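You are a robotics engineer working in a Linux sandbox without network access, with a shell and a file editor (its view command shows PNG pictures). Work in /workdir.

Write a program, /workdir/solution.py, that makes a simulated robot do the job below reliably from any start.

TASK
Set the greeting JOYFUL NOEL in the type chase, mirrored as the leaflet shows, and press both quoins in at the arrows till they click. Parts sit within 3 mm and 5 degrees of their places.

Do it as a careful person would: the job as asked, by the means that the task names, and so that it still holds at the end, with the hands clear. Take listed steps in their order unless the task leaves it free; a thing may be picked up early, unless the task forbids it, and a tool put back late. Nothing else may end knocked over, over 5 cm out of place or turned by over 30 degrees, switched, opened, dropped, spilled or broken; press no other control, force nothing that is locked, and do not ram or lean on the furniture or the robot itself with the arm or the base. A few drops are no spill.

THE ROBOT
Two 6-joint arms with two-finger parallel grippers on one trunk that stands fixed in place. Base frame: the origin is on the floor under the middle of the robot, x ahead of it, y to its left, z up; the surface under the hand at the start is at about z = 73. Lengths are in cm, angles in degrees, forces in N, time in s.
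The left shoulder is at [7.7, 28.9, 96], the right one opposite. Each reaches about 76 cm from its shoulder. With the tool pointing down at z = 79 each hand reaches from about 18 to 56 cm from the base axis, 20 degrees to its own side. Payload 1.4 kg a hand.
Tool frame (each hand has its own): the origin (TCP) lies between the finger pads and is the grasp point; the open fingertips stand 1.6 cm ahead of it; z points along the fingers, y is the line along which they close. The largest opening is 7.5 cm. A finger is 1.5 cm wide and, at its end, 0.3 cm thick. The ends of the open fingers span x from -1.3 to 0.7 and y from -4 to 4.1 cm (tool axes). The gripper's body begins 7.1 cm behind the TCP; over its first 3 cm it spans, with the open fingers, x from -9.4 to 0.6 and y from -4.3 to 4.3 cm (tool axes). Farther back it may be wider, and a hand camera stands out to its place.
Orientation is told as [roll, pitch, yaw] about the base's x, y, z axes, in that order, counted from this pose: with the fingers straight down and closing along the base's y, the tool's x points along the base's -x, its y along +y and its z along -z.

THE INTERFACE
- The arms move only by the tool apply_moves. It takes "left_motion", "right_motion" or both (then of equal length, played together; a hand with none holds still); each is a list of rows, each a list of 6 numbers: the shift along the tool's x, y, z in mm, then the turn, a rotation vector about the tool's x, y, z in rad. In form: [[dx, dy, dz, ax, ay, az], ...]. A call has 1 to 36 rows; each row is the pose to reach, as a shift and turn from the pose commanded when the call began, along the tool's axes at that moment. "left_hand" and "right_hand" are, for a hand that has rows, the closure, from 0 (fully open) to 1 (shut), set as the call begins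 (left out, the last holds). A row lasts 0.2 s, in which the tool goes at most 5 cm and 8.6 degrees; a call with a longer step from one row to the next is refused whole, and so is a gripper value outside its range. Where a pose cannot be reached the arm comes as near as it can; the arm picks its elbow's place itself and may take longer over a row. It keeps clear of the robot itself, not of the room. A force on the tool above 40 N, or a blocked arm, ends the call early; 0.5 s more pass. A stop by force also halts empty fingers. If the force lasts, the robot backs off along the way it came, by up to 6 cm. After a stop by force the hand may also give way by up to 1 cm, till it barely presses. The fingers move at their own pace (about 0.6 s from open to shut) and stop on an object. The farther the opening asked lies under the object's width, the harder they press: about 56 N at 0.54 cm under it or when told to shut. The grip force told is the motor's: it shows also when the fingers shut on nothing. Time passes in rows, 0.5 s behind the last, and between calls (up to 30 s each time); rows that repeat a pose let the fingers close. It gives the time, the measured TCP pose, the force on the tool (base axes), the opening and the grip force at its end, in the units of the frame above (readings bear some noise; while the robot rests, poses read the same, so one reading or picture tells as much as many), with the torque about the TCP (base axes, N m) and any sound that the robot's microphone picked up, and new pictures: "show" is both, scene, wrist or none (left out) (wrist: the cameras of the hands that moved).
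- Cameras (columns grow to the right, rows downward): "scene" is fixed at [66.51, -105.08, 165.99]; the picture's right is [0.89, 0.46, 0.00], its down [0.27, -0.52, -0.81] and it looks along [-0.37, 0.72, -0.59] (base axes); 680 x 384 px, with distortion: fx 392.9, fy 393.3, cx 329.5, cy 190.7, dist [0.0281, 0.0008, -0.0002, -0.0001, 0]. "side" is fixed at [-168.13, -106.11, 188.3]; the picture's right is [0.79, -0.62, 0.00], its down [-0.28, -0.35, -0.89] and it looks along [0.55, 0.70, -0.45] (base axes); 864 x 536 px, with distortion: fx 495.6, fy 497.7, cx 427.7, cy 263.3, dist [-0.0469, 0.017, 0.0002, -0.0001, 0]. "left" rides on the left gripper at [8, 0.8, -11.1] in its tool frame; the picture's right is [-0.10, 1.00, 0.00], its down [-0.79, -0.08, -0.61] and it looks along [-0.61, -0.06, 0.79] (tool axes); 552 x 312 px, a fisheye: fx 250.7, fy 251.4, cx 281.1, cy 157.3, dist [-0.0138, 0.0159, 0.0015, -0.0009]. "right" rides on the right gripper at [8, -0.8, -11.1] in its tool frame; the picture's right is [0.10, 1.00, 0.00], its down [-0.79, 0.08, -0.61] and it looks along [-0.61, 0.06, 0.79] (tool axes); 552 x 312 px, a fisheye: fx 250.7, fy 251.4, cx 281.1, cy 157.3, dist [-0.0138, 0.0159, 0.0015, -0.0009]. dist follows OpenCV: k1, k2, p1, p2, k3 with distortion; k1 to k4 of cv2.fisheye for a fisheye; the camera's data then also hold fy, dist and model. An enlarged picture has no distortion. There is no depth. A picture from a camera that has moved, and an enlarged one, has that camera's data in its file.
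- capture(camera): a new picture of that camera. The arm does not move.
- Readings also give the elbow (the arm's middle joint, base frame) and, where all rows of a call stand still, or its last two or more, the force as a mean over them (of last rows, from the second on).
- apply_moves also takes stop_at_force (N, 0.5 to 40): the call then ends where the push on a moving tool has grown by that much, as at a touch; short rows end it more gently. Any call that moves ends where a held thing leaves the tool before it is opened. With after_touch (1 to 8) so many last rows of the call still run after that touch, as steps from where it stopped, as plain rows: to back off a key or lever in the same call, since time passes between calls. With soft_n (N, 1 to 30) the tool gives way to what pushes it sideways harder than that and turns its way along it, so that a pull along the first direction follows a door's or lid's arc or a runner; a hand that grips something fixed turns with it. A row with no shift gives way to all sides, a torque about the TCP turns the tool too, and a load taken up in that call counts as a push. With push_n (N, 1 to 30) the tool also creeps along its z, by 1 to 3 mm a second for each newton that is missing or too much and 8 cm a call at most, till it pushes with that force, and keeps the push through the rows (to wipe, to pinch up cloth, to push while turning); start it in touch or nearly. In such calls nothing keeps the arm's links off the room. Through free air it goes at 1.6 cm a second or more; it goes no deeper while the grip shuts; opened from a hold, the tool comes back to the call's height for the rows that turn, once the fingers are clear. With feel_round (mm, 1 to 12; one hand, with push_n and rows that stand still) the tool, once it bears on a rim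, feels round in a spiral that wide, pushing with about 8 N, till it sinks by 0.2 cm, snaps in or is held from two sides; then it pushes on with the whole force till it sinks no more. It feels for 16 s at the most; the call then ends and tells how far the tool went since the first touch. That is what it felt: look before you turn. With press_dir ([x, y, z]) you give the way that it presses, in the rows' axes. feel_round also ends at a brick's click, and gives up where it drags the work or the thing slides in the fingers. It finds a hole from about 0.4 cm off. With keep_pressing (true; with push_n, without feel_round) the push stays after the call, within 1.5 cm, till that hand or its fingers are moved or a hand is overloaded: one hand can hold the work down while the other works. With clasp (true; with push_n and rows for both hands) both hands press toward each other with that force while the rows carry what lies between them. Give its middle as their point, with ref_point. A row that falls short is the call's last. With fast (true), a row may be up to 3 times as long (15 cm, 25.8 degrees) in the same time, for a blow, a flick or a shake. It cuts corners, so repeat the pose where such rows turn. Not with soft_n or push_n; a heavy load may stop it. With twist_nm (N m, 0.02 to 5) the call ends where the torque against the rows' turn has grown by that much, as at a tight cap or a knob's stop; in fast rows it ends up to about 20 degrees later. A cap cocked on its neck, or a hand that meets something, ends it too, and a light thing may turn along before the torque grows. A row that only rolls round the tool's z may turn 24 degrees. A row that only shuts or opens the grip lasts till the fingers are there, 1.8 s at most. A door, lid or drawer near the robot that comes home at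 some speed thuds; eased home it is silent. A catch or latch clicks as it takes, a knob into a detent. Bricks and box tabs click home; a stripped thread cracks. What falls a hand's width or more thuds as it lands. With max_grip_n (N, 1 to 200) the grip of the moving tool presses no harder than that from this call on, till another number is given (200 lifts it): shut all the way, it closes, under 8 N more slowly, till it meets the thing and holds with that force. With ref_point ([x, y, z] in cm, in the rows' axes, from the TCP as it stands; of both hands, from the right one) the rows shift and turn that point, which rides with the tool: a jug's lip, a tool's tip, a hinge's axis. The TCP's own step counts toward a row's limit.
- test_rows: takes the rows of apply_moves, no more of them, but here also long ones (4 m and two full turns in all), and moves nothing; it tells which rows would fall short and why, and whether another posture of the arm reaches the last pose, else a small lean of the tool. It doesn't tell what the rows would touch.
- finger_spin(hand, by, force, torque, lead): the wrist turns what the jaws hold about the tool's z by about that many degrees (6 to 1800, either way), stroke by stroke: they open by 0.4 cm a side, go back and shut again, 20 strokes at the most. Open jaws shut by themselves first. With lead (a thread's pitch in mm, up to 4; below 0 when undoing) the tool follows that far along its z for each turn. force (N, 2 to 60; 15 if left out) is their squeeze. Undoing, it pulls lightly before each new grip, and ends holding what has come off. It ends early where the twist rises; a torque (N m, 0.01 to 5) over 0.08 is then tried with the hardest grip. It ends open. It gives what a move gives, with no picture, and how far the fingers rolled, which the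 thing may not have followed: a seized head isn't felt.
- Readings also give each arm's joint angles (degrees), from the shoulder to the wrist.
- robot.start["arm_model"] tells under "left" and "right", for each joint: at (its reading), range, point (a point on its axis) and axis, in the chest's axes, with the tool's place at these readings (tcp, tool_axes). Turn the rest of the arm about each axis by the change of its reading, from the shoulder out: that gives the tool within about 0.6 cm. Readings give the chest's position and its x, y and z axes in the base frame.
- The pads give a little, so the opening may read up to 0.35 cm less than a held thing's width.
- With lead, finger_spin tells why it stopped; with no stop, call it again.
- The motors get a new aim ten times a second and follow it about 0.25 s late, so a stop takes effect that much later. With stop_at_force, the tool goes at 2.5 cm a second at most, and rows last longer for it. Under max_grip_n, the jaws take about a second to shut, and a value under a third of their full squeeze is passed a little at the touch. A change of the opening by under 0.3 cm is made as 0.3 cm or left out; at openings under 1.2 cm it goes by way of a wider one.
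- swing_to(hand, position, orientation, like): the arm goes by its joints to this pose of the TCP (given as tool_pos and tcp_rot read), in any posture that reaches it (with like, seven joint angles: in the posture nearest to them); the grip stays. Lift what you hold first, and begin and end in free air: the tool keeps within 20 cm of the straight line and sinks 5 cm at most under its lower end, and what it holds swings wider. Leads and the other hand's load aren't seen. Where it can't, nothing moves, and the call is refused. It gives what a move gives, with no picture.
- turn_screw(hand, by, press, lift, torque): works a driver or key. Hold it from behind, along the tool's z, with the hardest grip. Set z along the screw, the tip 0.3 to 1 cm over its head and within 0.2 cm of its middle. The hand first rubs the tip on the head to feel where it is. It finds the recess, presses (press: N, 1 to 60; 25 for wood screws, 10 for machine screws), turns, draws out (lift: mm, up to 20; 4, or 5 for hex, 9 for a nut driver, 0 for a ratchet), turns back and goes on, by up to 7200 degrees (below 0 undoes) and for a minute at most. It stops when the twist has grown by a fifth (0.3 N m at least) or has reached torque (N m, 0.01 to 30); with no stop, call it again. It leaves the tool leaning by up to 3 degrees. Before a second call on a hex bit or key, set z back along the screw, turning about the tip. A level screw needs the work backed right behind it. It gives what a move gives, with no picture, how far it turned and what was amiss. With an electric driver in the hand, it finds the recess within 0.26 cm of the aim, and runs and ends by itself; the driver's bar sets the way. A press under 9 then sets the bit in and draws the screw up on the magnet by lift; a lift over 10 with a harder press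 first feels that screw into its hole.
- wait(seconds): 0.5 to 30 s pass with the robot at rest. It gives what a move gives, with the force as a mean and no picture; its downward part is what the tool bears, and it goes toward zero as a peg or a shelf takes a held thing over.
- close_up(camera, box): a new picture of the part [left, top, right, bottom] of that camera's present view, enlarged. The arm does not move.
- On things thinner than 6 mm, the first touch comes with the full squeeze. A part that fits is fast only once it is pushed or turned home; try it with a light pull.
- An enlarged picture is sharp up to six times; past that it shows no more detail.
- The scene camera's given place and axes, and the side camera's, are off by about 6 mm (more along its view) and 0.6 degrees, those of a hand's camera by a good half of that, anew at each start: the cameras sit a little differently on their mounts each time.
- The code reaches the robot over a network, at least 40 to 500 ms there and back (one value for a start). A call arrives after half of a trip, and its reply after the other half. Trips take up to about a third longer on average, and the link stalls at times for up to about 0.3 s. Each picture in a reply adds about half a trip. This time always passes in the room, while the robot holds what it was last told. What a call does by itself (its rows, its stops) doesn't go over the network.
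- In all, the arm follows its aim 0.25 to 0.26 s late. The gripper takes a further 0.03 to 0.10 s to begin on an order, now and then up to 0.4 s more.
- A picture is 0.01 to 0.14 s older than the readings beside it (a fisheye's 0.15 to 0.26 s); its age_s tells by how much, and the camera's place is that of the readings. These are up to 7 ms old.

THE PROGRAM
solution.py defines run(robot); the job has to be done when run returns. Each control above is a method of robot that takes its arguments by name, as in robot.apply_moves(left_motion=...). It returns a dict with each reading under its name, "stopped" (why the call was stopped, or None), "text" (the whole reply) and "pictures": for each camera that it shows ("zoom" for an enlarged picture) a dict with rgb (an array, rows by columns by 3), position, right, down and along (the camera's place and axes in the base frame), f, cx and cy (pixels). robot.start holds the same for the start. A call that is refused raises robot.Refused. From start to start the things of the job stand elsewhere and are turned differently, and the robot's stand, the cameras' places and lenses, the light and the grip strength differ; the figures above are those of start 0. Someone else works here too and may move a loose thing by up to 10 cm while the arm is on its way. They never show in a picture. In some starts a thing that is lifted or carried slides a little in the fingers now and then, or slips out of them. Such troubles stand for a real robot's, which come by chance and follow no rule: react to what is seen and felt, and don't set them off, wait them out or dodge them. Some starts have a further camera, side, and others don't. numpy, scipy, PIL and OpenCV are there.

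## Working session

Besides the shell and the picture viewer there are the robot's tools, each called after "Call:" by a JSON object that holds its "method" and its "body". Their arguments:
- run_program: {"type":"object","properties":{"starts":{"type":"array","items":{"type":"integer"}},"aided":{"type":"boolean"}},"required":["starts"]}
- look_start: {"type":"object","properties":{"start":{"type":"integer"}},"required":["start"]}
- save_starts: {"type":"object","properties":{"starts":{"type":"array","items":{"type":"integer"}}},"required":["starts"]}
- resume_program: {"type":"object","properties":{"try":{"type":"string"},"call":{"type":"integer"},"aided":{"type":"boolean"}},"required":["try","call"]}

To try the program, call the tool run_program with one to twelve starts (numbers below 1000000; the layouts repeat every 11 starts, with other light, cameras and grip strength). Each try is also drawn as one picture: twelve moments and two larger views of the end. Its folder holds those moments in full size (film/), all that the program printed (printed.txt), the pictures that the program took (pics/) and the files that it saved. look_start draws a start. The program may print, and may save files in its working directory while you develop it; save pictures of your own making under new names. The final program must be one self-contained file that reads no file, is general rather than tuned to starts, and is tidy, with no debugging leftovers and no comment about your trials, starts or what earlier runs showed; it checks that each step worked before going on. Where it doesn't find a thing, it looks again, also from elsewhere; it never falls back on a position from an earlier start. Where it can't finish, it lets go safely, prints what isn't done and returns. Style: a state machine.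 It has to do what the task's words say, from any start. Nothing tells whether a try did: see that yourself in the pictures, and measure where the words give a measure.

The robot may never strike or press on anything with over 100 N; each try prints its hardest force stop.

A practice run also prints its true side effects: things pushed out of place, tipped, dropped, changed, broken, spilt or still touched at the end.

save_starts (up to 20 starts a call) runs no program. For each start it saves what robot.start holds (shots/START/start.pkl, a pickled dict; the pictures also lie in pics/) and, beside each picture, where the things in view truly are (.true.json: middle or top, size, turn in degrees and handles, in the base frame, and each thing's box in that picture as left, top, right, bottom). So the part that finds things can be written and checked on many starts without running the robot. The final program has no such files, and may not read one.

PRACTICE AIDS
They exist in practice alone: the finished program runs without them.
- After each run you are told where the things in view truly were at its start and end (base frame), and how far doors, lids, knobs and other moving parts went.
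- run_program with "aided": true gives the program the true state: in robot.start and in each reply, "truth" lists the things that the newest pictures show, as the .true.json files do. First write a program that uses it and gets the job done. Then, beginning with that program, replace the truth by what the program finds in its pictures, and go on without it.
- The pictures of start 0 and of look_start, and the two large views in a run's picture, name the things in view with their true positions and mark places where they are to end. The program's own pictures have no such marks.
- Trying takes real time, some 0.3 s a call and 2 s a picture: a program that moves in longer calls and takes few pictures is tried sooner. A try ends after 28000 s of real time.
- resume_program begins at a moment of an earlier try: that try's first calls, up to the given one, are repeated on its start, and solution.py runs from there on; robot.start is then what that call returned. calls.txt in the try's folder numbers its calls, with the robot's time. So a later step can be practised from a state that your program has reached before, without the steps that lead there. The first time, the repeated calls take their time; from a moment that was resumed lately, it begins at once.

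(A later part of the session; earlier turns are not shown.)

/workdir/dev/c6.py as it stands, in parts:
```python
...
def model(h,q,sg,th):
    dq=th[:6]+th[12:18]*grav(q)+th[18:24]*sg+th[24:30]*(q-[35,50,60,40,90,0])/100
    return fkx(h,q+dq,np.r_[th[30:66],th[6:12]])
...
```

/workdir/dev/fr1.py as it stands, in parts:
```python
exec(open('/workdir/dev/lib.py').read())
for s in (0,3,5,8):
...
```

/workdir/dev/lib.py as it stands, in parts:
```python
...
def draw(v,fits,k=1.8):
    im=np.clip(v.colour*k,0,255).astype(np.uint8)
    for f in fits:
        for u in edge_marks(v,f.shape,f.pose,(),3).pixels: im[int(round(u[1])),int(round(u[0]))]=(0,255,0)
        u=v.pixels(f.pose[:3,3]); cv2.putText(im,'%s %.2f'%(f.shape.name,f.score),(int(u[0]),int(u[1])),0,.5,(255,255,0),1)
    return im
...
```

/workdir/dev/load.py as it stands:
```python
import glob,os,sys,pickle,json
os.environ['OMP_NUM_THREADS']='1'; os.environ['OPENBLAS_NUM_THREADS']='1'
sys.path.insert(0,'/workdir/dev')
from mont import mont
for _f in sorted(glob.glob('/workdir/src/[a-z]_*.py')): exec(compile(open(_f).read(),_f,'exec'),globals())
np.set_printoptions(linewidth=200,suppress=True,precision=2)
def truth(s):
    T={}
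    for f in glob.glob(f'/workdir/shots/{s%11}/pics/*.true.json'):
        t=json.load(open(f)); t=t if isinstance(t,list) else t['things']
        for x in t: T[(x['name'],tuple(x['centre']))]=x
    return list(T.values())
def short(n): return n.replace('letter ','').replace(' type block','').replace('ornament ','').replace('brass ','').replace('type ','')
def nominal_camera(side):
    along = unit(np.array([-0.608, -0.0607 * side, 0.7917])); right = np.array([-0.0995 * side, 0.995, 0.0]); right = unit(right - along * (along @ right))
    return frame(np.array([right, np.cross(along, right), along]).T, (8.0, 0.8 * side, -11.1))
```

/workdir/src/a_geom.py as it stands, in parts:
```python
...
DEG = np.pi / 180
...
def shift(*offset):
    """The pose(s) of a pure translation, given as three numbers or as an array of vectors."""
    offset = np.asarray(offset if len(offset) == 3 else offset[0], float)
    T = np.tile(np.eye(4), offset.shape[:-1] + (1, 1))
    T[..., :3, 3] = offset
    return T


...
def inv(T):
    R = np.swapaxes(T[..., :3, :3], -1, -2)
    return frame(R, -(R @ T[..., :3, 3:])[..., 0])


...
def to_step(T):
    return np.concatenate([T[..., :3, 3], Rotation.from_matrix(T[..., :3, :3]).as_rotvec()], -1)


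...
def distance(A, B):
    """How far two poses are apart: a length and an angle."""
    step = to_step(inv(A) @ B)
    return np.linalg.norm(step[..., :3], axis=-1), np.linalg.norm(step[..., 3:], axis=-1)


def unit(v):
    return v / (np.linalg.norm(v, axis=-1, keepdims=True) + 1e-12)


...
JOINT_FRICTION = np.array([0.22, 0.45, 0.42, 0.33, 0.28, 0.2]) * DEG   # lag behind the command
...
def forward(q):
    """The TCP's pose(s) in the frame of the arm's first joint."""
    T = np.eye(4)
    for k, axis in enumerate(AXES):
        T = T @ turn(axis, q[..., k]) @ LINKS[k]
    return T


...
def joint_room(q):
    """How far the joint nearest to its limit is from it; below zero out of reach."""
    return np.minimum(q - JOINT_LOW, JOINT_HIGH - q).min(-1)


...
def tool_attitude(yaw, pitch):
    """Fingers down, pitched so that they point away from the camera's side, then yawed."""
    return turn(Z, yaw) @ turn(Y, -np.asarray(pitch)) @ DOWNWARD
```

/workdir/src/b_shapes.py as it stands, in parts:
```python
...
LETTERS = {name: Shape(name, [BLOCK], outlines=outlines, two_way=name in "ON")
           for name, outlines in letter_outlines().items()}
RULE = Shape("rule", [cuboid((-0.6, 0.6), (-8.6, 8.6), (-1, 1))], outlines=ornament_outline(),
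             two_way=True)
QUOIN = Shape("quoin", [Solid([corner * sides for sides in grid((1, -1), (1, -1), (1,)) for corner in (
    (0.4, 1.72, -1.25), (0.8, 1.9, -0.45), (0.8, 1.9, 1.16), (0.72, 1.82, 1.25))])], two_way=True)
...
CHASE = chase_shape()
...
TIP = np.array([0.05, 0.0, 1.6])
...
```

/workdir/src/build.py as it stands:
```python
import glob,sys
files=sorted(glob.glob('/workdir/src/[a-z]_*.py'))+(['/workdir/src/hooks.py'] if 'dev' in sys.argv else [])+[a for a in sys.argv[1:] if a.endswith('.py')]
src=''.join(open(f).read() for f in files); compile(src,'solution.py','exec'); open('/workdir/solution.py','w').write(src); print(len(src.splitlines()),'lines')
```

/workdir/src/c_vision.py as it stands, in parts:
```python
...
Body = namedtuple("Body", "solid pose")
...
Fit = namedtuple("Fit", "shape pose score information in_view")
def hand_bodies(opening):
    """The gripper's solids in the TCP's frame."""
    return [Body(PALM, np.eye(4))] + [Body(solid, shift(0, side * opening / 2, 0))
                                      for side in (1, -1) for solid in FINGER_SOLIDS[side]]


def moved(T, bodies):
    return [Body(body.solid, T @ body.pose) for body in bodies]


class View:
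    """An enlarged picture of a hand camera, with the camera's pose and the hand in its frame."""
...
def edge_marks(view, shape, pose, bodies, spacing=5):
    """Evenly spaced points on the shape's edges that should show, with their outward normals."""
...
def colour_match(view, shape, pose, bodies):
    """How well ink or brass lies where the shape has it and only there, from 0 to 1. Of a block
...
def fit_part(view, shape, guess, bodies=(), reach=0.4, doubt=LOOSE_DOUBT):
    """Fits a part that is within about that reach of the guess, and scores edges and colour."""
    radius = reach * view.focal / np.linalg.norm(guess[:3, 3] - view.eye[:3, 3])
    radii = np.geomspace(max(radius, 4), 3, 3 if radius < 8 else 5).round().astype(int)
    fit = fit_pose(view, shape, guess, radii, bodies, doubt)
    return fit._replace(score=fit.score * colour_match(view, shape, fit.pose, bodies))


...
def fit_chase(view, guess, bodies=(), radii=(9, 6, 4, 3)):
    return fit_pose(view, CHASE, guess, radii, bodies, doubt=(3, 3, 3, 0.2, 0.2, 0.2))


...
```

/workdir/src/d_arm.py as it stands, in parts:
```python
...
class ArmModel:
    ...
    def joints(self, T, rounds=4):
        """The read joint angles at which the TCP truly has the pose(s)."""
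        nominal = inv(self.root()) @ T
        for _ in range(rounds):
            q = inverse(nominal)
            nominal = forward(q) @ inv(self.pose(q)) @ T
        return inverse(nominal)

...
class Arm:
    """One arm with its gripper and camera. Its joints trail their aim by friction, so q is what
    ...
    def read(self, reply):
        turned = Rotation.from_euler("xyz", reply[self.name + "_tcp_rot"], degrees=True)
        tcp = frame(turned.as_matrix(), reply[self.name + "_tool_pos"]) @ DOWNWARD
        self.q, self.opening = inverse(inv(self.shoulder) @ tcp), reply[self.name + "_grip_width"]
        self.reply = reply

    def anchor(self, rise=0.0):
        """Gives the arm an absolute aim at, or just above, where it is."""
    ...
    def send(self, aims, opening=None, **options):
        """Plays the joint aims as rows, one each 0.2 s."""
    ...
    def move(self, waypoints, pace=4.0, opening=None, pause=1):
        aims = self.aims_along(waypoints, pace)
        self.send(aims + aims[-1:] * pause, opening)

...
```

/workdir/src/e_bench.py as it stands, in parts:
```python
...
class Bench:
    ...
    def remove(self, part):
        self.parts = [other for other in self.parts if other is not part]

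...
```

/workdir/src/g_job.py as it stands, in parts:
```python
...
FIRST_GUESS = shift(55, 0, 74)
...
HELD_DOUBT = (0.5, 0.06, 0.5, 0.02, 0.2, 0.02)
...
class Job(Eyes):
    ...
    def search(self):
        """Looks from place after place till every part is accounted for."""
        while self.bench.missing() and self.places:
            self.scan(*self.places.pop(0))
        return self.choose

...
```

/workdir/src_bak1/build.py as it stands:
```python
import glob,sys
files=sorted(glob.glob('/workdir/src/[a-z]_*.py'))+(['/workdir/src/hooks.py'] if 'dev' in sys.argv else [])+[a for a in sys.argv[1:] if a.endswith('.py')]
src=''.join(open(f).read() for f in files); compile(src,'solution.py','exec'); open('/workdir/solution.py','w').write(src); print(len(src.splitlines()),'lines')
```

```bash
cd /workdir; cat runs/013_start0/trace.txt
```

```text
GET_READY t0 #0 
SURVEY t72 #14 
SEARCH t122 #26 []
CHOOSE t122 #26 E(-10.71,7.14,0.90|120 t1)0.73 O(10.87,8.39,0.93|-173 t0)0.62 O(11.56,-0.52,1.14|161 t1)0.72 star(-12.47,1.52,1.11|-138 t1)0.74 U(-2.58,-15.30,1.09|-54 t1)0.62 quoin(11.31,-27.56,0.27|160 t94)0.51 L(-10.12,-23.06,0.99|-1 t0)0.72 quoin(3.38,-20.84,0.77|-128 t89)0.70 star(9.44,-15.27,1.02|-122 t1)0.62 F(-15.68,-15.98,0.70|-119 t21)0.58 N(-16.42,15.05,0.37|98 t22)0.59 Y(-10.34,20.76,0.69|-12 t1)0.67 rule(2.22,31.11,0.70|68 t1)0.51 J(1.32,18.39,0.87|15 t1)0.74 L(10.81,23.49,0.91|4 t2)0.70
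TAKE t122 #26 L(-10.12,-23.06,0.99|-1 t0) right 1.6 (-10.1,-22.6,0.9 y89 p35 r0) open 4.8
   track #27 L s0.93 v1.00 [-0.61  2.51  1.25  0.22  0.26  0.24]
   settle 5 [ 1.23 -1.6   1.33 -0.3   0.03 -0.11] droop [ 0.19 -0.39  0.41 -0.3  -0.12  0.09]
   grip 0.00 -> 2.47 56.1
CARRY t152 #27 
   track #28 L s0.08 v0.84 [-5.37 -0.12 -4.72 -0.2   5.9   0.4 ]
   learn #28 r s0.83 v0.33 [-0.14  0.28  0.34 -0.12 -0.03 -0.14] -> [-0.04  0.06  0.05 -0.07 -0.03 -0.09]
INSERT t156 #28 L(3.66,6.52,1.40|-90 t0) (4.1,6.5,1.3 y-0 p35 r0) cost 0.1
   settle 4 [ 0.27  0.05 -0.19  0.14  0.13 -0.02] droop [-0.07 -0.11  0.07 -0.29 -0.11 -0.07]
   slide [-1.35  0.55 -0.48 -0.02  0.03  0.27] part z 1.75
   slide [-0.35 -0.53  6.63 -0.11  0.22  0.01] part z 1.71
   grip 3.10 -> 3.07 0.0
NUDGE t169 #28 
CHECK t176 #28 
   learn #29 r s0.69 v0.84 [-0.11 -0.11 -0.09  0.11 -0.11  0.02] -> [-0.03 -0.05 -0.04  0.09 -0.08  0.  ]
   track #29 L s0.71 v1.00 [ 0.2  -1.33  1.95 -3.99 -0.92 -0.18]
   CHECK L [ 0.2  -1.33  1.95] lean 4.1 L(3.68,7.26,1.59|-90 t4)
PRESS t181 #29 
     move t185.8 n19 (-27.8,-52.2,23.3 y-58 p15 r0) z23.25 w7.49 F [1.0, -0.7, 0.9] lag [-0.14 -0.23  0.02  0.06  0.19 -0.04]
     move t191.5 n25 (4.1,6.3,5.7 y-30 p36 r-0) z5.72 w0.00 F [-1.9, 1.4, 0.3] lag [ 0.32 -0.4   0.99 -0.37  0.1   0.03]
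     move t193.2 n5 (3.9,7.0,3.5 y-30 p35 r0) z3.46 w0.00 F [-6.8, 3.6, 0.9] lag [ 0.45  0.29 -0.08  0.2   0.05  0.36]
     move t194.5 n3 (4.2,7.2,4.2 y-30 p35 r-0) z4.20 w0.00 F [3.7, -2.0, 0.1] lag [ 0.21 -0.42 -0.21 -0.01  0.23  0.14]
     move t195.8 n3 (4.1,7.0,3.7 y-30 p35 r0) z3.73 w0.00 F [0.9, 0.1, 0.0] lag [-0.09  0.51 -0.05  0.27 -0.05 -0.01]
     move t196.8 n2 (4.1,7.2,3.8 y-30 p35 r-0) z3.81 w0.00 F [-0.9, 0.8, 0.5] lag [ 0.19  0.35 -0.4   0.19  0.22  0.12]
     move t197.8 n2 (4.0,7.1,3.8 y-30 p35 r0) z3.76 w0.00 F [1.3, -1.1, -0.1] lag [-0.15 -0.39 -0.01 -0.19 -0.4  -0.45]
   settle 5 [-1.22 -0.2  -0.72  0.08  0.09 -0.32] droop [ 0.05  0.03 -0.33  0.1  -0.08 -0.18]
     move t199.7 n6 (4.2,7.2,3.0 y-30 p35 r0) z2.97 w0.00 F [-0.2, -1.3, 0.4] lag [ 0.19  0.3   0.76 -0.75 -0.07 -0.14]
     move t201.5 n6 (4.0,7.1,2.7 y-30 p35 r-0) z2.73 w0.00 F [-4.8, 2.7, 7.2] lag [-0.01  2.77  1.6   3.71  0.08 -0.15]
     move t203.4 n5 (4.2,7.2,2.9 y-30 p35 r-0) z2.95 w0.00 F [-5.7, 3.3, 0.5] lag [-0.11  0.24 -0.42  0.38 -0.14 -0.17]
     move t205.2 n6 (4.2,7.1,6.1 y-30 p35 r0) z6.15 w0.00 F [1.3, -1.1, -0.6] lag [ 0.02 -0.41 -0.36  0.13  0.03 -0.07]
CHECK t205 #29 
   track #30 L s1.00 v0.99 [ 1.11 -0.61  0.06  1.2   1.1  -0.17]
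   CHECK L [ 1.31 -1.94  2.01] lean 2.8 L(3.79,7.20,1.60|-90 t3)
NUDGE t210 #30 
   settle 5 [ 0.21  0.86  1.16 -0.07 -0.35 -0.1 ] droop [-0.05 -0.11  0.09  0.3  -0.09 -0.04]
CHECK t232 #30 
   learn #31 r s0.70 v0.86 [-0.04  0.11 -0.17  0.12 -0.08 -0.01] -> [-0.02  0.06 -0.12  0.1  -0.06 -0.01]
   track #31 L s0.71 v1.00 [ 0.68 -0.99  1.47 -3.95 -1.09 -0.29]
   CHECK L [ 0.68 -0.99  1.47] lean 4.1 L(3.73,7.29,1.55|-90 t4)
PRESS t236 #31 
     move t241.0 n19 (-28.1,-51.9,23.3 y-58 p14 r1) z23.34 w7.49 F [1.4, -1.2, 0.5] lag [ 0.08  0.25 -0.37  0.28  0.38  0.11]
     move t246.7 n25 (4.4,6.5,6.1 y-30 p36 r-0) z6.11 w0.00 F [6.0, -3.3, 0.3] lag [ 0.13 -0.22  1.22 -0.67 -0.07 -0.04]
     move t248.3 n5 (4.2,7.3,3.8 y-30 p35 r0) z3.84 w0.00 F [-0.6, 0.0, 0.9] lag [ 0.12  0.63 -0.18  0.07 -0.37 -0.06]
     move t249.4 n2 (4.1,7.1,3.9 y-30 p35 r0) z3.90 w0.00 F [-1.5, 1.2, 0.1] lag [-0.13  0.55 -0.54  0.15 -0.08 -0.35]
     move t250.4 n2 (4.3,7.2,3.8 y-30 p35 r-0) z3.82 w0.00 F [4.5, -1.9, -0.7] lag [ 0.07 -0.33  0.1   0.01  0.14  0.16]
     move t251.5 n2 (4.2,7.0,4.0 y-30 p35 r0) z4.01 w0.00 F [-0.6, 0.8, -0.3] lag [-0.16 -0.37 -0.19  0.25 -0.25  0.04]
     move t252.5 n2 (4.2,7.2,4.0 y-30 p35 r-0) z3.99 w0.00 F [-0.3, -0.9, -0.2] lag [ 0.09 -0.39  1.   -0.8   0.08 -0.24]
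   settle 5 [ 0.92  0.48  1.97 -0.2   0.11  0.11] droop [-0.09  0.07  0.43 -0.32 -0.14 -0.07]
     move t254.6 n7 (4.1,7.0,2.9 y-30 p35 r0) z2.90 w0.00 F [-1.3, 1.4, 0.9] lag [-0.01  1.01 -0.05  0.22  0.03  0.24]
     move t256.4 n6 (4.0,7.0,2.8 y-30 p36 r0) z2.77 w0.00 F [2.4, -1.1, 7.7] lag [-0.21  3.22  1.58  4.21  0.2  -0.2 ]
     move t258.1 n5 (4.2,6.9,3.0 y-30 p36 r1) z2.96 w0.00 F [-1.9, 1.4, 0.0] lag [-0.04  0.35  0.05  0.36  0.12 -0.05]
     move t259.9 n6 (4.1,7.0,5.5 y-30 p36 r1) z5.50 w0.00 F [0.4, -0.5, -1.0] lag [-0.14 -0.86  0.01  0.2  -0.02 -0.21]
CHECK t260 #31 
   track #32 L s0.98 v0.99 [ 0.76 -1.02  0.21  0.89  1.27 -0.05]
   CHECK L [ 1.44 -2.02  1.68] lean 3.1 L(3.80,7.19,1.57|-90 t3)
NUDGE t265 #32 
   settle 5 [-0.11 -2.41 -4.07 -0.17 -0.05 -0.47] droop [ 0.13 -0.26 -0.42  0.28 -0.15 -0.1 ]
CHECK t287 #32 
   learn #33 r s0.67 v0.84 [ 0.3   0.29  0.04  0.1  -0.05  0.02] -> [ 0.21  0.2   0.03  0.08 -0.04  0.02]
   track #33 L s0.72 v1.00 [ 0.44 -1.    1.85 -4.1  -0.93 -0.25]
   CHECK L [ 0.44 -1.    1.85] lean 4.2 L(3.70,7.29,1.59|-90 t4)
FINISH t291 #33 
END real 228 s, 33 pictures, 101 moves
```

```bash
cd /workdir; cat >> dev/lib.py <<'E'
SH={'rule':RULE,'quoin':QUOIN,'chase':CHASE,**LETTERS}
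def logof(run):
    if not os.path.isdir(run): run=sorted(glob.glob(f'/workdir/runs/{run}*'))[-1]
    return pickle.load(open(run+'/log.pkl','rb'))
def viewof(e):
    return View(dict(e['pic'],rgb=cv2.imdecode(e['png'],1)),e['eye'],moved(inv(e['mount']),hand_bodies(e['opening'])))
def pics(D): return {e['n']:e for e in D['log'] if e['kind']=='pic'}
def save(ims,cols=3,name='/workdir/dev/m.png'):
    h=max(i.shape[0] for i in ims); w=max(i.shape[1] for i in ims); cols=min(cols,len(ims)); rows=-(-len(ims)//cols); M=np.zeros((rows*h,cols*w,3),np.uint8)
    for k,i in enumerate(ims): M[k//cols*h:k//cols*h+i.shape[0],k%cols*w:k%cols*w+i.shape[1]]=i
    if os.path.exists(name): os.remove(name)
    cv2.imwrite(name,M[...,::-1])
E
cat > dev/show.py <<'E'
# show.py run n1 n2 ...  [raw] [guess]
exec(open('/workdir/dev/lib.py').read())
P=pics(logof(sys.argv[1])); ims=[]
for n in [int(a) for a in sys.argv[2:] if a.isdigit()]:
    e=P[n]; v=viewof(e); fits=[] if 'raw' in sys.argv else [Fit(SH[s],v.eye@T,sc,0,0) for s,T,sc in e['fits']]
    if 'parts' in sys.argv: fits+=[Fit(SH[s],T,c,0,0) for s,T,c,_ in e['parts']]
    im=draw(v,fits,min(2.2,200/np.quantile(v.grey,.98)))
    if 'guess' in sys.argv and 'guess' in e:
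        for u in edge_marks(v,SH[[f[0] for f in e['fits'] if f[0]!='chase'][-1]],v.eye@e['guess'],(),3).pixels: im[int(round(u[1])),int(round(u[0]))]=(255,0,255)
    cv2.putText(im,'#%d'%n,(5,18),0,.6,(0,255,255),2); ims.append(im)
save(ims,2 if len(ims)==4 else 3)
E
python dev/show.py 013 27 28 29 30 guess
```

```text
(no output)
```

View /workdir/dev/m.png

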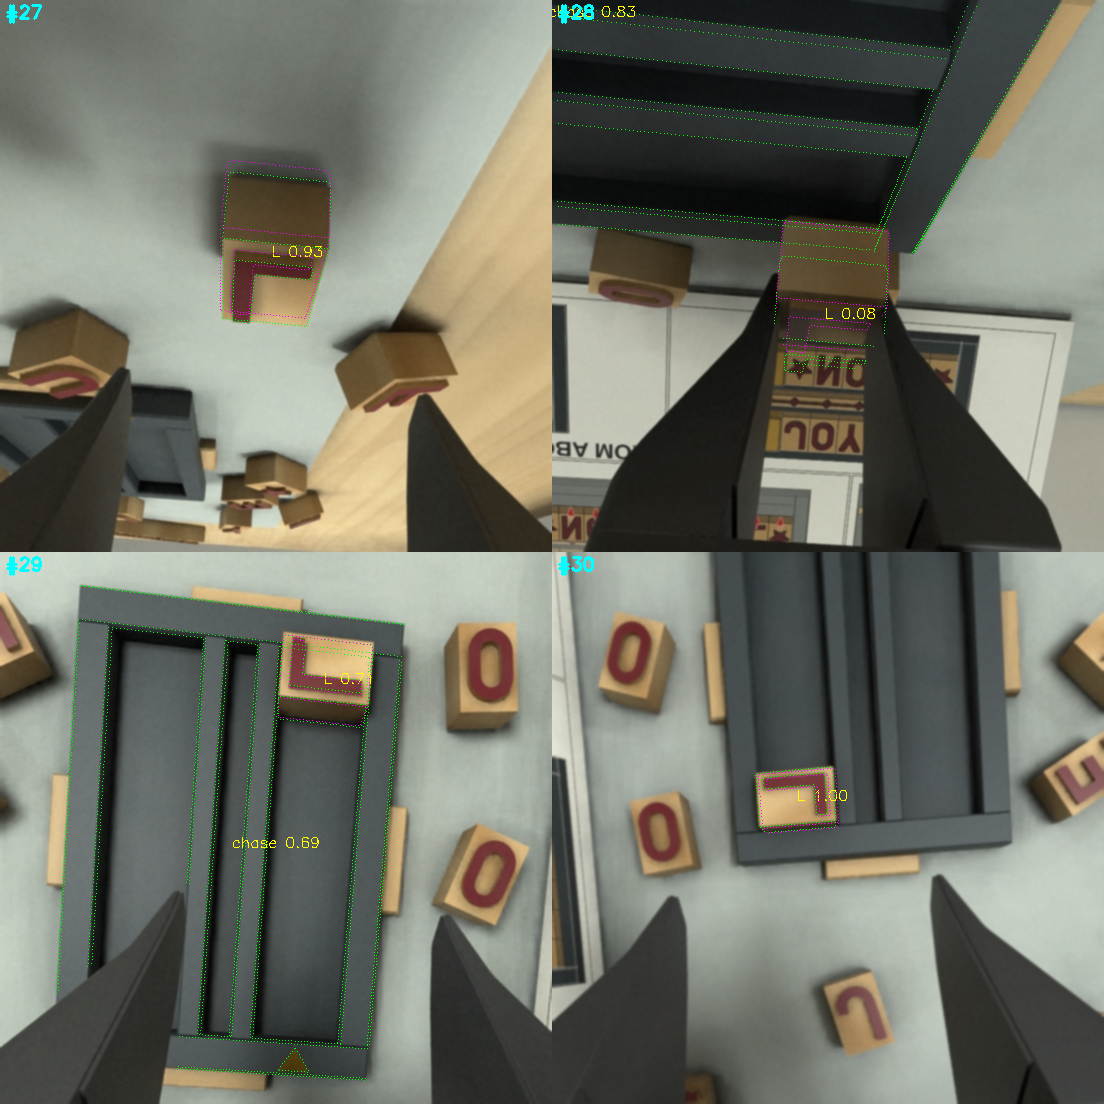

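```bash
cd /workdir; cat > dev/t2.py <<'E'
exec(open('/workdir/dev/lib.py').read())
P=pics(logof('013')); e=P[28]; v=viewof(e)
c=lambda a:cv2.resize(a[190:390,180:380],None,fx=2.7,fy=2.7,interpolation=cv2.INTER_CUBIC)
g=lambda a:np.repeat(np.uint8(np.clip(a,0,255))[...,None],3,2)
ims=[c(np.uint8(np.clip(v.colour*3.5,0,255))),c(g(v.ink*400+60))]
v.eye=e['mount']; G=e['mount']@e['guess']
f=fit_part(v,LETTERS['L'],G,(),.3,HELD_DOUBT); print(f.score,to_step(inv(G)@f.pose)*[10,10,10,57,57,57],colour_match(v,f.shape,f.pose,()),colour_match(v,f.shape,G,()), (unit(v.eye[:3, 3] - G[:3, 3]) * G[:3, Z]).sum(-1))
ims.append(c(draw(v,[f],3.5))); save(ims)
e=P[30]; v=viewof(e); f=fit_chase(v,np.eye(4),[Body(SH[s].hull,T) for s,T,_,_ in e['parts']]); print(f.score,f.in_view,to_step(f.pose))
E
python dev/t2.py
```

```text
0.0 [ 0.06  0.76 -0.8  -0.13  0.27 -0.18] 0.0 0 0.37758780675720394
0.5140758873929009 0.6808333333333333 [-0.01 -0.13 -0.21 -0.    0.04 -0.01]
```

View /workdir/dev/m.png

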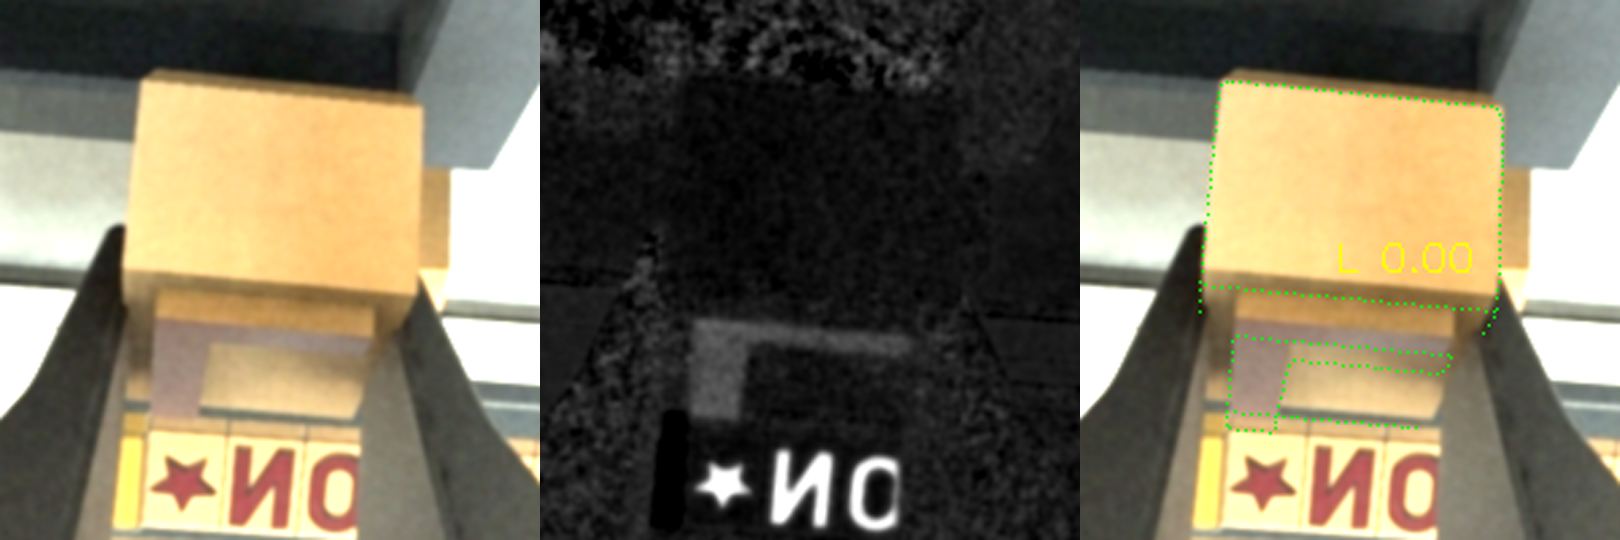

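```bash
cd /workdir; cat > dev/t2.py <<'E'
exec(open('/workdir/dev/lib.py').read())
P=pics(logof('013')); ims=[]
e=P[30]; v=viewof(e); B=[Body(SH[s].hull,T) for s,T,_,_ in e['parts']]
for r in [(9,6,4,3),(5,4,3),(3,3,3)]:
    f=fit_chase(v,np.eye(4),B,r); print(r,f.score,f.in_view,to_step(f.pose)*[10,10,10,57,57,57])
c=lambda a:cv2.resize(a[20:330,160:470],None,fx=2.5,fy=2.5,interpolation=cv2.INTER_CUBIC)
g=np.uint8(np.clip(v.colour*4,0,255)); ims=[c(g)]
im=c(g)
for u in edge_marks(v,CHASE,f.pose,B,4).pixels: cv2.circle(im,tuple(np.int32((u+.5-(160,20))*2.5)),1,(0,255,0),-1)
ims.append(im); save(ims)
E
python dev/t2.py
```

```text
(9, 6, 4, 3) 0.5140758873929009 0.6808333333333333 [-0.06 -1.31 -2.14 -0.04  2.46 -0.34]
(5, 4, 3) 0.5140758873929009 0.6802664446294754 [-0.09 -1.3  -2.05 -0.11  2.06 -0.34]
(3, 3, 3) 0.5055079559363526 0.6802664446294754 [-0.1  -1.22 -1.99 -0.11  1.84 -0.37]
```

View /workdir/dev/m.png

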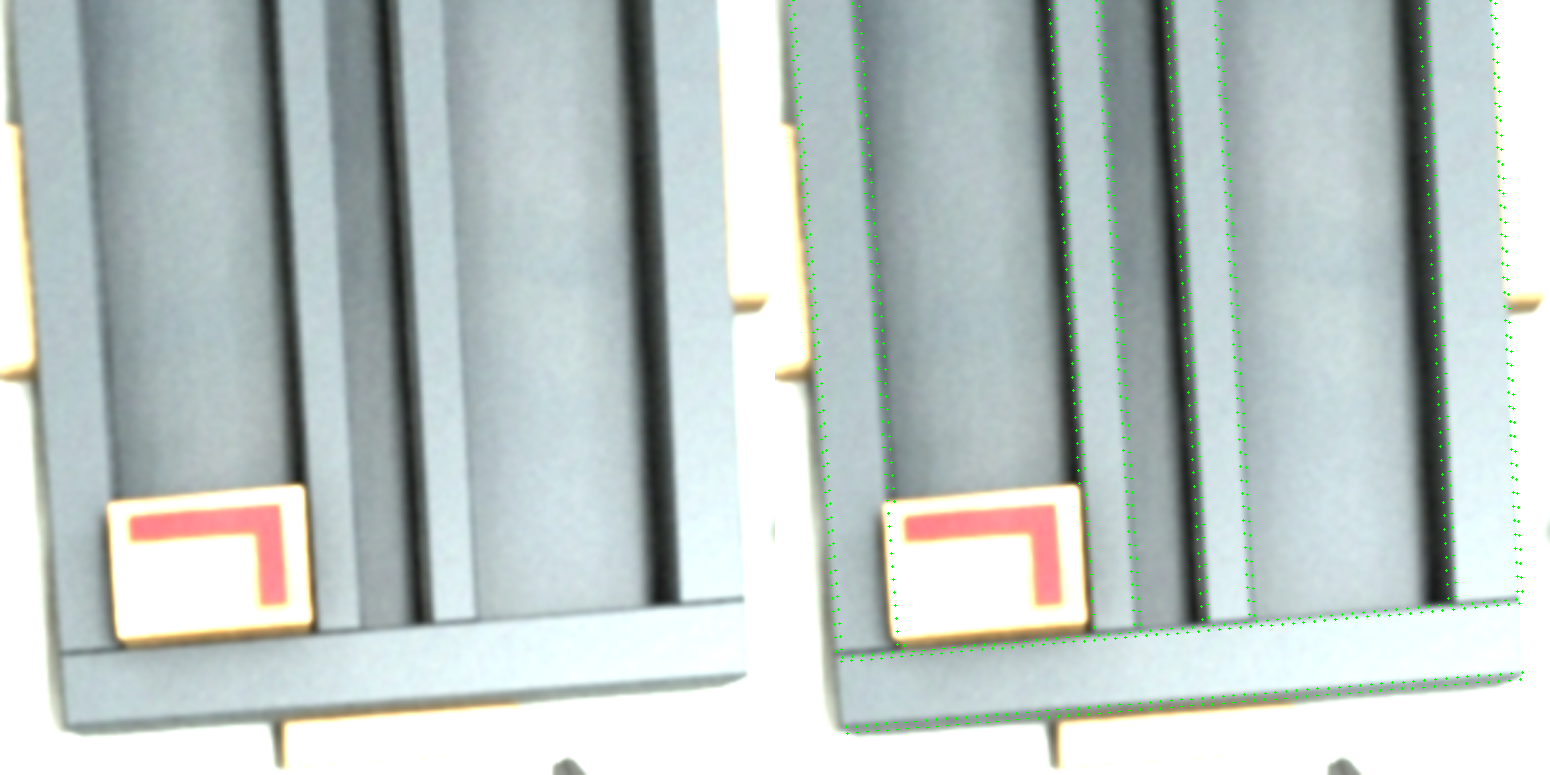

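```bash
cd /workdir; cat > dev/e20.py <<'E'

def run(robot):
    arm = Arm(robot, 'right', FIRST_GUESS); arm.anchor(1.0); rng = np.random.default_rng(0); out = []
    def go(goal, pace, ease, pause):
        q, aim = arm.q, arm.aim
        lead = np.where(np.abs(goal - q) > 0.03 * DEG, np.sign(goal - q) * JOINT_FRICTION, np.clip(aim - q, -JOINT_FRICTION, JOINT_FRICTION))
        end = goal + lead
        L, A = distance(forward(aim), forward(end)); n = int(max(L / pace, A / (6 * DEG)) * (1.6 if ease else 1)) + 1 + ease
        s = np.arange(1, n + 1) / n
        if ease: s = np.sin(s * np.pi / 2) ** 2
        arm.send([aim + (end - aim) * k for k in s] + [end] * pause)
        r = [arm.q.copy()]
        arm.read(robot.wait(seconds=1.0)); r.append(arm.q.copy())
        return dict(q0=q, aim0=aim, goal=goal, end=end, qs=np.array(r))
    for k in range(8):
        tcp = shift(rng.uniform(-5, 5), rng.uniform(-15, 0), 12) @ tool_attitude(0, rng.uniform(25, 40) * DEG) @ shift(-TIP)
        if joint_room(arm.model.joints(shift(0, 0, 3) @ tcp)) < 0: tcp = shift(-5, 0, 0) @ tcp
        for name, pace, ease in (('A', 1.0, 0), ('B', 1.0, 2), ('C', 0.35, 2)):
            arm.move([arm.model.joints(shift(*rng.uniform(-3, 3, 2), 5) @ shift(-3, 0, 0) @ tcp)])
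            arm.move([arm.model.joints(shift(0, 0, 3) @ tcp)])
            g = arm.model.joints(tcp)
            out.append((name, [go(g, pace, ease, 1), go(g, pace, ease, 1), go(g, pace, ease, 1), go(arm.model.joints(shift(0, 0, -1.2) @ tcp), pace, ease, 1)]))
    import pickle; pickle.dump(out, open('e20.pkl', 'wb'))
E
python src/build.py dev/e20.py
```

```text
1779 lines
```

Call:
{"method": "run_program", "body": {"starts": [0,5]}}

```text
start 0: the program ran to its end; ended at 413 s after 241 calls; force stops 0; side effects: none; picture: runs/014_start0/film.png
truly, at the start (base frame, cm): letter j type block middle [55.9, 11.5, 75.1], turned 15.0 degrees; letter o type block middle [66.3, -7.5, 75.1], turned -19.0 degrees; letter y type block middle [44.9, 13.9, 75.1], turned -12.0 degrees; letter f type block middle [39.0, -23.2, 74.9], turned -116.0 degrees; letter u type block middle [52.2, -22.5, 75.1], turned -54.0 degrees; letter l type block middle [65.5, 16.6, 75.1], turned 4.0 degrees; star type block middle [64.1, -22.3, 75.1], turned -122.0 degrees; letter n type block middle [38.8, 8.2, 74.8], turned 98.0 degrees; letter o type block middle [65.5, 1.5, 75.1], turned 7.0 degrees; letter e type block middle [43.9, 0.2, 75.1], turned 120.0 degrees; letter l type block middle [44.6, -30.1, 75.1], turned 0.0 degrees; star type block middle [42.3, -5.4, 75.1], turned -138.0 degrees; ornament rule middle [56.7, 24.5, 75.1], turned -22.0 degrees; brass quoin middle [58.1, -27.9, 74.7], turned 53.0 degrees; brass quoin middle [65.3, -34.1, 74.7], turned -22.0 degrees; type chase middle [54.7, -7.0, 74.7], turned -90.0 degrees
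truly, at the end (base frame, cm): letter j type block middle [55.9, 11.5, 75.1], turned 15.0 degrees; letter o type block middle [66.3, -7.5, 75.1], turned -19.0 degrees; letter y type block middle [44.9, 13.9, 75.1], turned -12.0 degrees; letter f type block middle [39.0, -23.2, 74.9], turned -116.0 degrees; letter u type block middle [52.2, -22.5, 75.1], turned -54.0 degrees; letter l type block middle [65.5, 16.6, 75.1], turned 4.0 degrees; star type block middle [64.1, -22.3, 75.1], turned -122.0 degrees; letter n type block middle [38.8, 8.2, 74.8], turned 98.0 degrees; letter o type block middle [65.5, 1.5, 75.1], turned 7.0 degrees; letter e type block middle [43.9, 0.2, 75.1], turned 120.0 degrees; letter l type block middle [44.6, -30.1, 75.1], turned 0.0 degrees; star type block middle [42.3, -5.4, 75.1], turned -138.0 degrees; ornament rule middle [56.7, 24.5, 75.1], turned -22.0 degrees; brass quoin middle [58.1, -27.9, 74.7], turned 53.0 degrees; brass quoin middle [65.3, -34.1, 74.7], turned -22.0 degrees; type chase middle [54.7, -7.0, 74.7], turned -90.0 degrees

start 5: the program crashed; ended at 203 s after 123 calls; force stops 0; side effects: none; picture: runs/014_start5/film.png
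truly, at the start (base frame, cm): letter j type block middle [40.6, 14.1, 75.1], turned -154.0 degrees; letter o type block middle [40.8, -29.2, 75.1], turned -5.0 degrees; letter y type block middle [41.9, -1.0, 75.1], turned -34.0 degrees; letter f type block middle [39.9, -13.0, 75.1], turned 58.0 degrees; letter u type block middle [67.2, -29.4, 75.1], turned -4.0 degrees; letter l type block middle [41.6, -21.5, 75.1], turned 82.0 degrees; star type block middle [55.6, -36.2, 75.1], turned -77.0 degrees; letter n type block middle [40.4, 22.1, 75.1], turned -177.0 degrees; letter o type block middle [40.2, -36.7, 75.1], turned -96.0 degrees; letter e type block middle [42.8, 5.8, 75.1], turned 13.0 degrees; letter l type block middle [67.5, -36.5, 75.1], turned 148.0 degrees; star type block middle [52.2, 23.1, 75.1], turned -86.0 degrees; ornament rule middle [62.6, 13.5, 75.1], turned 62.0 degrees; brass quoin middle [65.0, -21.7, 74.7], turned 165.0 degrees; brass quoin middle [60.6, -39.8, 74.4], turned -90.0 degrees; type chase middle [54.7, -7.0, 74.7], turned -90.0 degrees
truly, at the end (base frame, cm): letter j type block middle [40.6, 14.1, 75.1], turned -154.0 degrees; letter o type block middle [40.8, -29.2, 75.1], turned -5.0 degrees; letter y type block middle [41.9, -1.0, 75.1], turned -34.0 degrees; letter f type block middle [39.9, -13.0, 75.1], turned 58.0 degrees; letter u type block middle [67.2, -29.4, 75.1], turned -4.0 degrees; letter l type block middle [41.6, -21.5, 75.1], turned 82.0 degrees; star type block middle [55.6, -36.2, 75.1], turned -77.0 degrees; letter n type block middle [40.4, 22.1, 75.1], turned -177.0 degrees; letter o type block middle [40.2, -36.7, 75.1], turned -96.0 degrees; letter e type block middle [42.8, 5.8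, 75.1], turned 13.0 degrees; letter l type block middle [67.5, -36.5, 75.1], turned 148.0 degrees; star type block middle [52.2, 23.1, 75.1], turned -86.0 degrees; ornament rule middle [62.6, 13.5, 75.1], turned 62.0 degrees; brass quoin middle [65.0, -21.7, 74.7], turned 165.0 degrees; brass quoin middle [60.6, -39.8, 74.4], turned -90.0 degrees; type chase middle [54.7, -7.0, 74.7], turned -90.0 degrees
Traceback (most recent call last):
  File "solution.py", line 1775, in run
    arm.move([arm.model.joints(shift(*rng.uniform(-3, 3, 2), 5) @ shift(-3, 0, 0) @ tcp)])
    ~~~~~~~~^^^^^^^^^^^^^^^^^^^^^^^^^^^^^^^^^^^^^^^^^^^^^^^^^^^^^^^^^^^^^^^^^^^^^^^^^^^^^^
  File "solution.py", line 911, in move
    self.send(aims + aims[-1:] * pause, opening)
    ~~~~~~~~~^^^^^^^^^^^^^^^^^^^^^^^^^^^^^^^^^^^
  File "solution.py", line 894, in send
    raise Interrupted(reason)
<run_path>.Interrupted: out of reach
```

```bash
cd /workdir; cat > dev/t3.py <<'E'
exec(open('/workdir/dev/lib.py').read())
D=pickle.load(open('runs/014_start0/e20.pkl','rb'))
for name in 'ABC':
    for k in range(4):
        R=[d[k] for n,d in D if n==name]
        e=np.array([[(forward(q)[:3,3]-forward(r['goal'])[:3,3])*10 for q in r['qs']] for r in R])
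        lag=np.array([(r['end']-r['qs'][1])*np.sign(r['goal']-r['q0'])/DEG for r in R])
        print(name,k,'rms mm',np.sqrt((e[:,0]**2).mean(0)),np.sqrt((e[:,1]**2).mean(0)),'mean',e[:,1].mean(0),'lag',lag.mean(0),lag.std(0))
for n,d in D[:6]:
    print(n,d[0]['goal']/DEG)
    for r in d: print('   want',(r['goal']-r['q0'])/DEG,'aim moved',(r['end']-r['aim0'])/DEG,'lag',(r['end']-r['qs'][1])/DEG)
E
python dev/t3.py; tail -3 runs/014_start5/calls.txt | cut -c1-300
```

```text
A 0 rms mm [1.42 1.06 2.57] [1.42 0.91 2.63] mean [-1.15 -0.58 -2.55] lag [ 0.14  0.39 -0.16  0.    0.15  0.11] [0.12 0.22 0.37 0.23 0.05 0.08]
A 1 rms mm [0.78 1.88 1.94] [0.79 1.8  1.91] mean [-0.47  0.3   0.18] lag [0.04 0.52 0.25 0.03 0.24 0.12] [0.09 0.17 0.52 0.31 0.18 0.14]
A 2 rms mm [1.13 0.66 1.93] [1.08 0.67 1.89] mean [-0.6  -0.23 -1.03] lag [0.13 0.47 0.09 0.02 0.14 0.17] [0.05 0.16 0.36 0.2  0.12 0.1 ]
A 3 rms mm [0.69 1.27 2.71] [0.78 1.48 3.14] mean [-0.53 -0.62 -2.6 ] lag [0.03 0.29 0.21 0.23 0.15 0.02] [0.12 0.25 0.51 0.32 0.16 0.13]
B 0 rms mm [0.93 1.09 2.9 ] [1.2  0.99 2.95] mean [-0.64  0.35 -2.8 ] lag [0.15 0.18 0.19 0.11 0.16 0.23] [0.11 0.23 0.36 0.21 0.16 0.12]
B 1 rms mm [1.14 1.52 2.81] [1.13 1.53 2.78] mean [ 0.02 -1.13 -1.18] lag [ 0.13  0.6  -0.   -0.02  0.24  0.1 ] [0.11 0.21 0.44 0.32 0.19 0.22]
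B 2 rms mm [1.15 0.54 2.48] [1.12 0.55 2.46] mean [-0.79  0.2  -1.69] lag [0.12 0.46 0.1  0.11 0.13 0.13] [0.09 0.31 0.47 0.28 0.1  0.12]
B 3 rms mm [0.8  1.35 2.5 ] [0.8  1.36 2.55] mean [-0.47 -0.84 -2.39] lag [0.01 0.37 0.02 0.01 0.16 0.12] [0.13 0.17 0.25 0.19 0.08 0.07]
C 0 rms mm [1.13 1.06 3.02] [1.14 1.12 3.06] mean [-0.68  0.15 -2.73] lag [0.1  0.17 0.24 0.21 0.15 0.03] [0.06 0.29 0.47 0.31 0.12 0.09]
C 1 rms mm [0.8  1.35 2.6 ] [0.79 1.36 2.55] mean [-0.15 -0.45 -1.78] lag [0.07 0.69 0.32 0.18 0.13 0.18] [0.11 0.22 0.59 0.42 0.14 0.11]
C 2 rms mm [1.19 1.49 1.47] [1.23 1.48 1.5 ] mean [-0.32 -0.17 -0.89] lag [0.09 0.45 0.09 0.15 0.18 0.13] [0.05 0.21 0.3  0.22 0.12 0.07]
C 3 rms mm [0.88 1.47 2.43] [1.03 1.37 2.53] mean [-0.68 -0.34 -2.25] lag [0.1  0.33 0.2  0.19 0.09 0.05] [0.04 0.2  0.33 0.37 0.12 0.1 ]
A [22.31 49.57 58.73 47.78  9.44 20.3 ]
   want [ 0.03  0.19  6.7  -6.88  0.07 -0.06] aim moved [ 0.03  0.21  7.29 -7.32  0.56  0.  ] lag [-0.15  0.25  0.09 -0.1   0.13 -0.12]
   want [ 0.05 -0.2  -0.33  0.23 -0.15  0.08] aim moved [ 0.41 -0.9  -0.84  0.66 -0.56  0.4 ] lag [-0.03 -0.63  0.48 -0.34 -0.11  0.16]
   want [-0.25 -0.18  0.9  -0.67  0.17 -0.04] aim moved [-0.44  0.    0.84 -0.66  0.56 -0.4 ] lag [-0.21 -0.17 -0.56  0.39  0.07 -0.19]
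   want [ 0.01  0.64  1.1  -1.73 -0.21  0.01] aim moved [ 0.01  1.26  2.08 -2.45 -0.56  0.01] lag [-0.14 -0.14  0.36 -0.15 -0.03 -0.12]
B [22.31 49.57 58.73 47.78  9.44 20.3 ]
   want [ 0.1   0.22  6.52 -6.8   0.17  0.08] aim moved [ 0.44  1.11  6.45 -6.66  0.56  0.4 ] lag [ 0.06  0.02  0.53 -0.21  0.05  0.2 ]
   want [-0.16 -0.43  0.11  0.12 -0.23 -0.  ] aim moved [-0.44 -0.9   0.    0.66 -0.56 -0.  ] lag [-0.09 -0.6   0.1   0.33 -0.05  0.24]
   want [ 0.13 -0.15 -0.32  0.    0.23  0.04] aim moved [ 0.44  0.   -0.84  0.    0.56  0.  ] lag [ 0.13 -0.29 -0.41  0.37  0.01  0.06]
   want [-0.09  0.52  2.09 -2.41 -0.27 -0.14] aim moved [-0.44  1.26  2.92 -3.11 -0.56 -0.4 ] lag [-0.08  0.75 -0.48  0.27 -0.22 -0.08]
C [22.31 49.57 58.73 47.78  9.44 20.3 ]
   want [ 0.14  0.82  5.17 -5.55  0.34  0.2 ] aim moved [ 0.44  0.21  7.29 -6.66  0.56  0.4 ] lag [ 0.02  0.12 -0.12  0.23  0.07  0.15]
   want [-0.2  -0.33 -0.54  0.56 -0.21 -0.05] aim moved [-0.44 -0.9  -0.84  0.66 -0.56 -0.4 ] lag [-0.24 -0.86  0.74 -0.6  -0.43 -0.24]
   want [-0.02 -0.41  1.16 -0.93 -0.15 -0.04] aim moved [ 0.    0.    0.84 -0.66  0.    0.  ] lag [-0.17 -0.48  0.28 -0.42 -0.37 -0.2 ]
   want [ 0.05  0.33  1.95 -2.54 -0.09 -0.  ] aim moved [ 0.44  1.26  2.08 -2.45 -0.    0.  ] lag [ 0.04  0.38 -0.14 -0.06 -0.05 -0.06]
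A [31.41 57.95 42.94 57.37 12.74 28.95]
   want [-0.15 -0.43  6.97 -6.27  0.13 -0.08] aim moved [-0.44 -2.93 11.58 -9.37  0.   -0.4 ] lag [-0.15 -0.51 -0.15  0.09  0.2  -0.19]
   want [ 0.07 -0.06 -0.57  0.42 -0.08  0.01] aim moved [ 0.44  0.   -0.84  0.66 -0.56  0.01] lag [ 0.04 -0.66  0.75 -0.35 -0.31 -0.11]
   want [-0.18 -0.21  1.17 -0.68 -0.03  0.08] aim moved [-0.44  0.    0.84 -0.66  0.    0.39] lag [-0.09 -0.48  0.05 -0.05  0.02  0.2 ]
   want [ 0.13 -0.15  2.6  -2.56  0.3   0.  ] aim moved [ 0.44 -0.13  2.97 -2.84  0.56  0.  ] lag [ 0.09 -0.5   0.25 -0.03  0.1   0.19]
B [31.41 57.95 42.94 57.37 12.74 28.95]
   want [-0.12 -2.19 10.87 -9.03 -0.32 -0.18] aim moved [-0.44 -2.93 11.58 -9.37 -0.56 -0.4 ] lag [-0.07 -0.55  0.25 -0.22 -0.07 -0.01]
   want [ 0.15 -0.1  -0.17  0.11  0.21  0.19] aim moved [ 0.44  0.   -0.84  0.66  0.56  0.4 ] lag [ 0.2  -0.6   0.76 -0.63  0.5   0.29]
   want [-0.02 -0.15  1.18 -0.96  0.22  0.09] aim moved [-0.02  0.    0.84 -0.66  0.    0.  ] lag [ 0.08  0.06 -0.68  0.41  0.01  0.31]
   want [-0.11  0.38  1.87 -2.1  -0.27  0.11] aim moved [-0.42  0.77  2.97 -2.84 -0.56  0.  ] lag [-0.12  0.3   0.05  0.03 -0.07  0.17]
C [31.41 57.95 42.94 57.37 12.74 28.95]
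   want [-0.   -1.7   9.69 -8.02  0.24 -0.01] aim moved [ 0.   -2.93 10.74 -8.71  0.56  0.  ] lag [-0.08 -0.68  0.43 -0.38  0.09 -0.04]
   want [ 0.14 -0.23  0.01 -0.05 -0.19  0.16] aim moved [ 0.44  0.    0.    0.   -0.56  0.4 ] lag [ 0.07 -0.88  0.81 -0.65 -0.22  0.08]
   want [-0.15 -0.43  0.39 -0.32  0.06 -0.12] aim moved [-0.44  0.    0.    0.    0.56 -0.4 ] lag [-0.09 -0.57  0.37 -0.23  0.04 -0.1 ]
   want [ 0.13 -0.25  2.92 -2.74 -0.24  0.1 ] aim moved [ 0.44 -0.13  2.97 -2.84 -0.56  0.4 ] lag [ 0.11 -0.22 -0.14  0.24 -0.17  0.07]
121 200.8 s wait
122 202.0 s apply_moves
123 202.8 s swing_to
```

```bash
cd /workdir; cat > dev/t3.py <<'E'
exec(open('/workdir/dev/lib.py').read())
import re,ast
D=logof('013'); M=[e for e in D['log'] if e['kind']=='move']
print(M[40]['text'])
E=[]
for e in M:
    j=np.array(ast.literal_eval(re.search(e['arm']+r'_joint angles: (.*)',e['text']).group(1)))
    E.append(j[[0,1,3,4,5,6]]-e['q']/DEG)
E=np.array(E); print(E[35:50]); print(E.mean(0),E.std(0))
print(pics(D)[27]['pic'])
S=pickle.load(open('shots/0/start.pkl','rb')); print({k:v for k,v in S.items() if k.startswith('left')})
E
python dev/t3.py
```

```text
time: 152.1
left_tool_pos: [26.64, 59.73, 99.24]
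left_tcp_rot: [0.0, -15.4, 55.4]
left_force: [0.4, -0.5, -0.5]
left_torque: [0.06, -0.03, -0.01]
left_grip_width: 7.49
left_grip_force: 0.1
left_joint angles: [-55.2, 15.2, 0.0, 83.8, 65.7, 90.0, 0.2]
left_elbow: [11.1, 37.29, 121.5]
right_tool_pos: [44.88, -30.54, 81.19]
right_tcp_rot: [-3.0, -34.4, 93.4]
right_force: [1.5, -1.4, -1.5]
right_torque: [0.02, -0.05, -0.01]
right_grip_width: 2.47
right_grip_force: 55.7
right_joint angles: [-9.4, 36.3, 0.0, 97.3, 51.5, 55.8, -103.4]
right_elbow: [23.41, -32.91, 117.31]
right joints allow a turn about the tool's z of: [230.0, -10.0]
chest position: [0.02, -0.02, 96.0]
chest axes: [[1.0, 0.0, 0.0], [0.0, 1.0, 0.0], [0.0, 0.0, 1.0]]
[[-0.04  0.02 -0.14  0.13 89.93 -0.07]
 [ 0.03 -0.03 -0.05 -0.01 90.02 -0.03]
 [ 0.06 -0.04 -0.06  0.06 90.    0.01]
 [-0.01  0.07 -0.06  0.15 89.93 -0.13]
 [-0.04  0.03 -0.12  0.08 89.93 -0.04]
 [-0.03  0.02  0.01 -0.04 89.98  0.01]
 [-0.03 -0.05  0.08 -0.02 89.92 -0.03]
 [-0.02  0.03 -0.08  0.06 89.96 -0.09]
 [-0.03 -0.08  0.07  0.   89.94 -0.02]
 [-0.06  0.04 -0.11  0.05 89.94 -0.02]
 [-0.03  0.1  -0.22  0.15 89.99 -0.08]
 [ 0.01  0.05 -0.15  0.1  89.99  0.03]
 [-0.05 -0.09  0.02 -0.08 89.95 -0.09]
 [-0.04 -0.08  0.08 -0.07 89.96 -0.03]
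 [-0.03 -0.08  0.1  -0.12 89.97 -0.09]]
[12.7   0.04 -0.08  0.03 89.88  0.44] [41.23  0.06  0.12  0.08 15.27 46.72]
{'position': array([ 45.43, -43.34,  85.04]), 'right': array([-0.99, -0.11, -0.08]), 'down': array([-0.12,  0.29,  0.95]), 'along': array([-0.08,  0.95, -0.3 ]), 'f': 557.7, 'cx': 266.6, 'cy': 442.3, 'age_s': 0.227}
{'left_tool_pos': [31.76, 10.05, 95.7], 'left_tcp_rot': [-0.3, 0.0, -0.2], 'left_force': [-0.2, 0.0, -0.9], 'left_torque': [-0.01, 0.01, 0.02], 'left_grip_width': 7.49, 'left_grip_force': 0.0, 'left_joint angles': [33.4, 19.7, 0.0, 86.6, 73.5, 89.7, 33.2], 'left_elbow': [15.1, 24.0, 120.91]}
```

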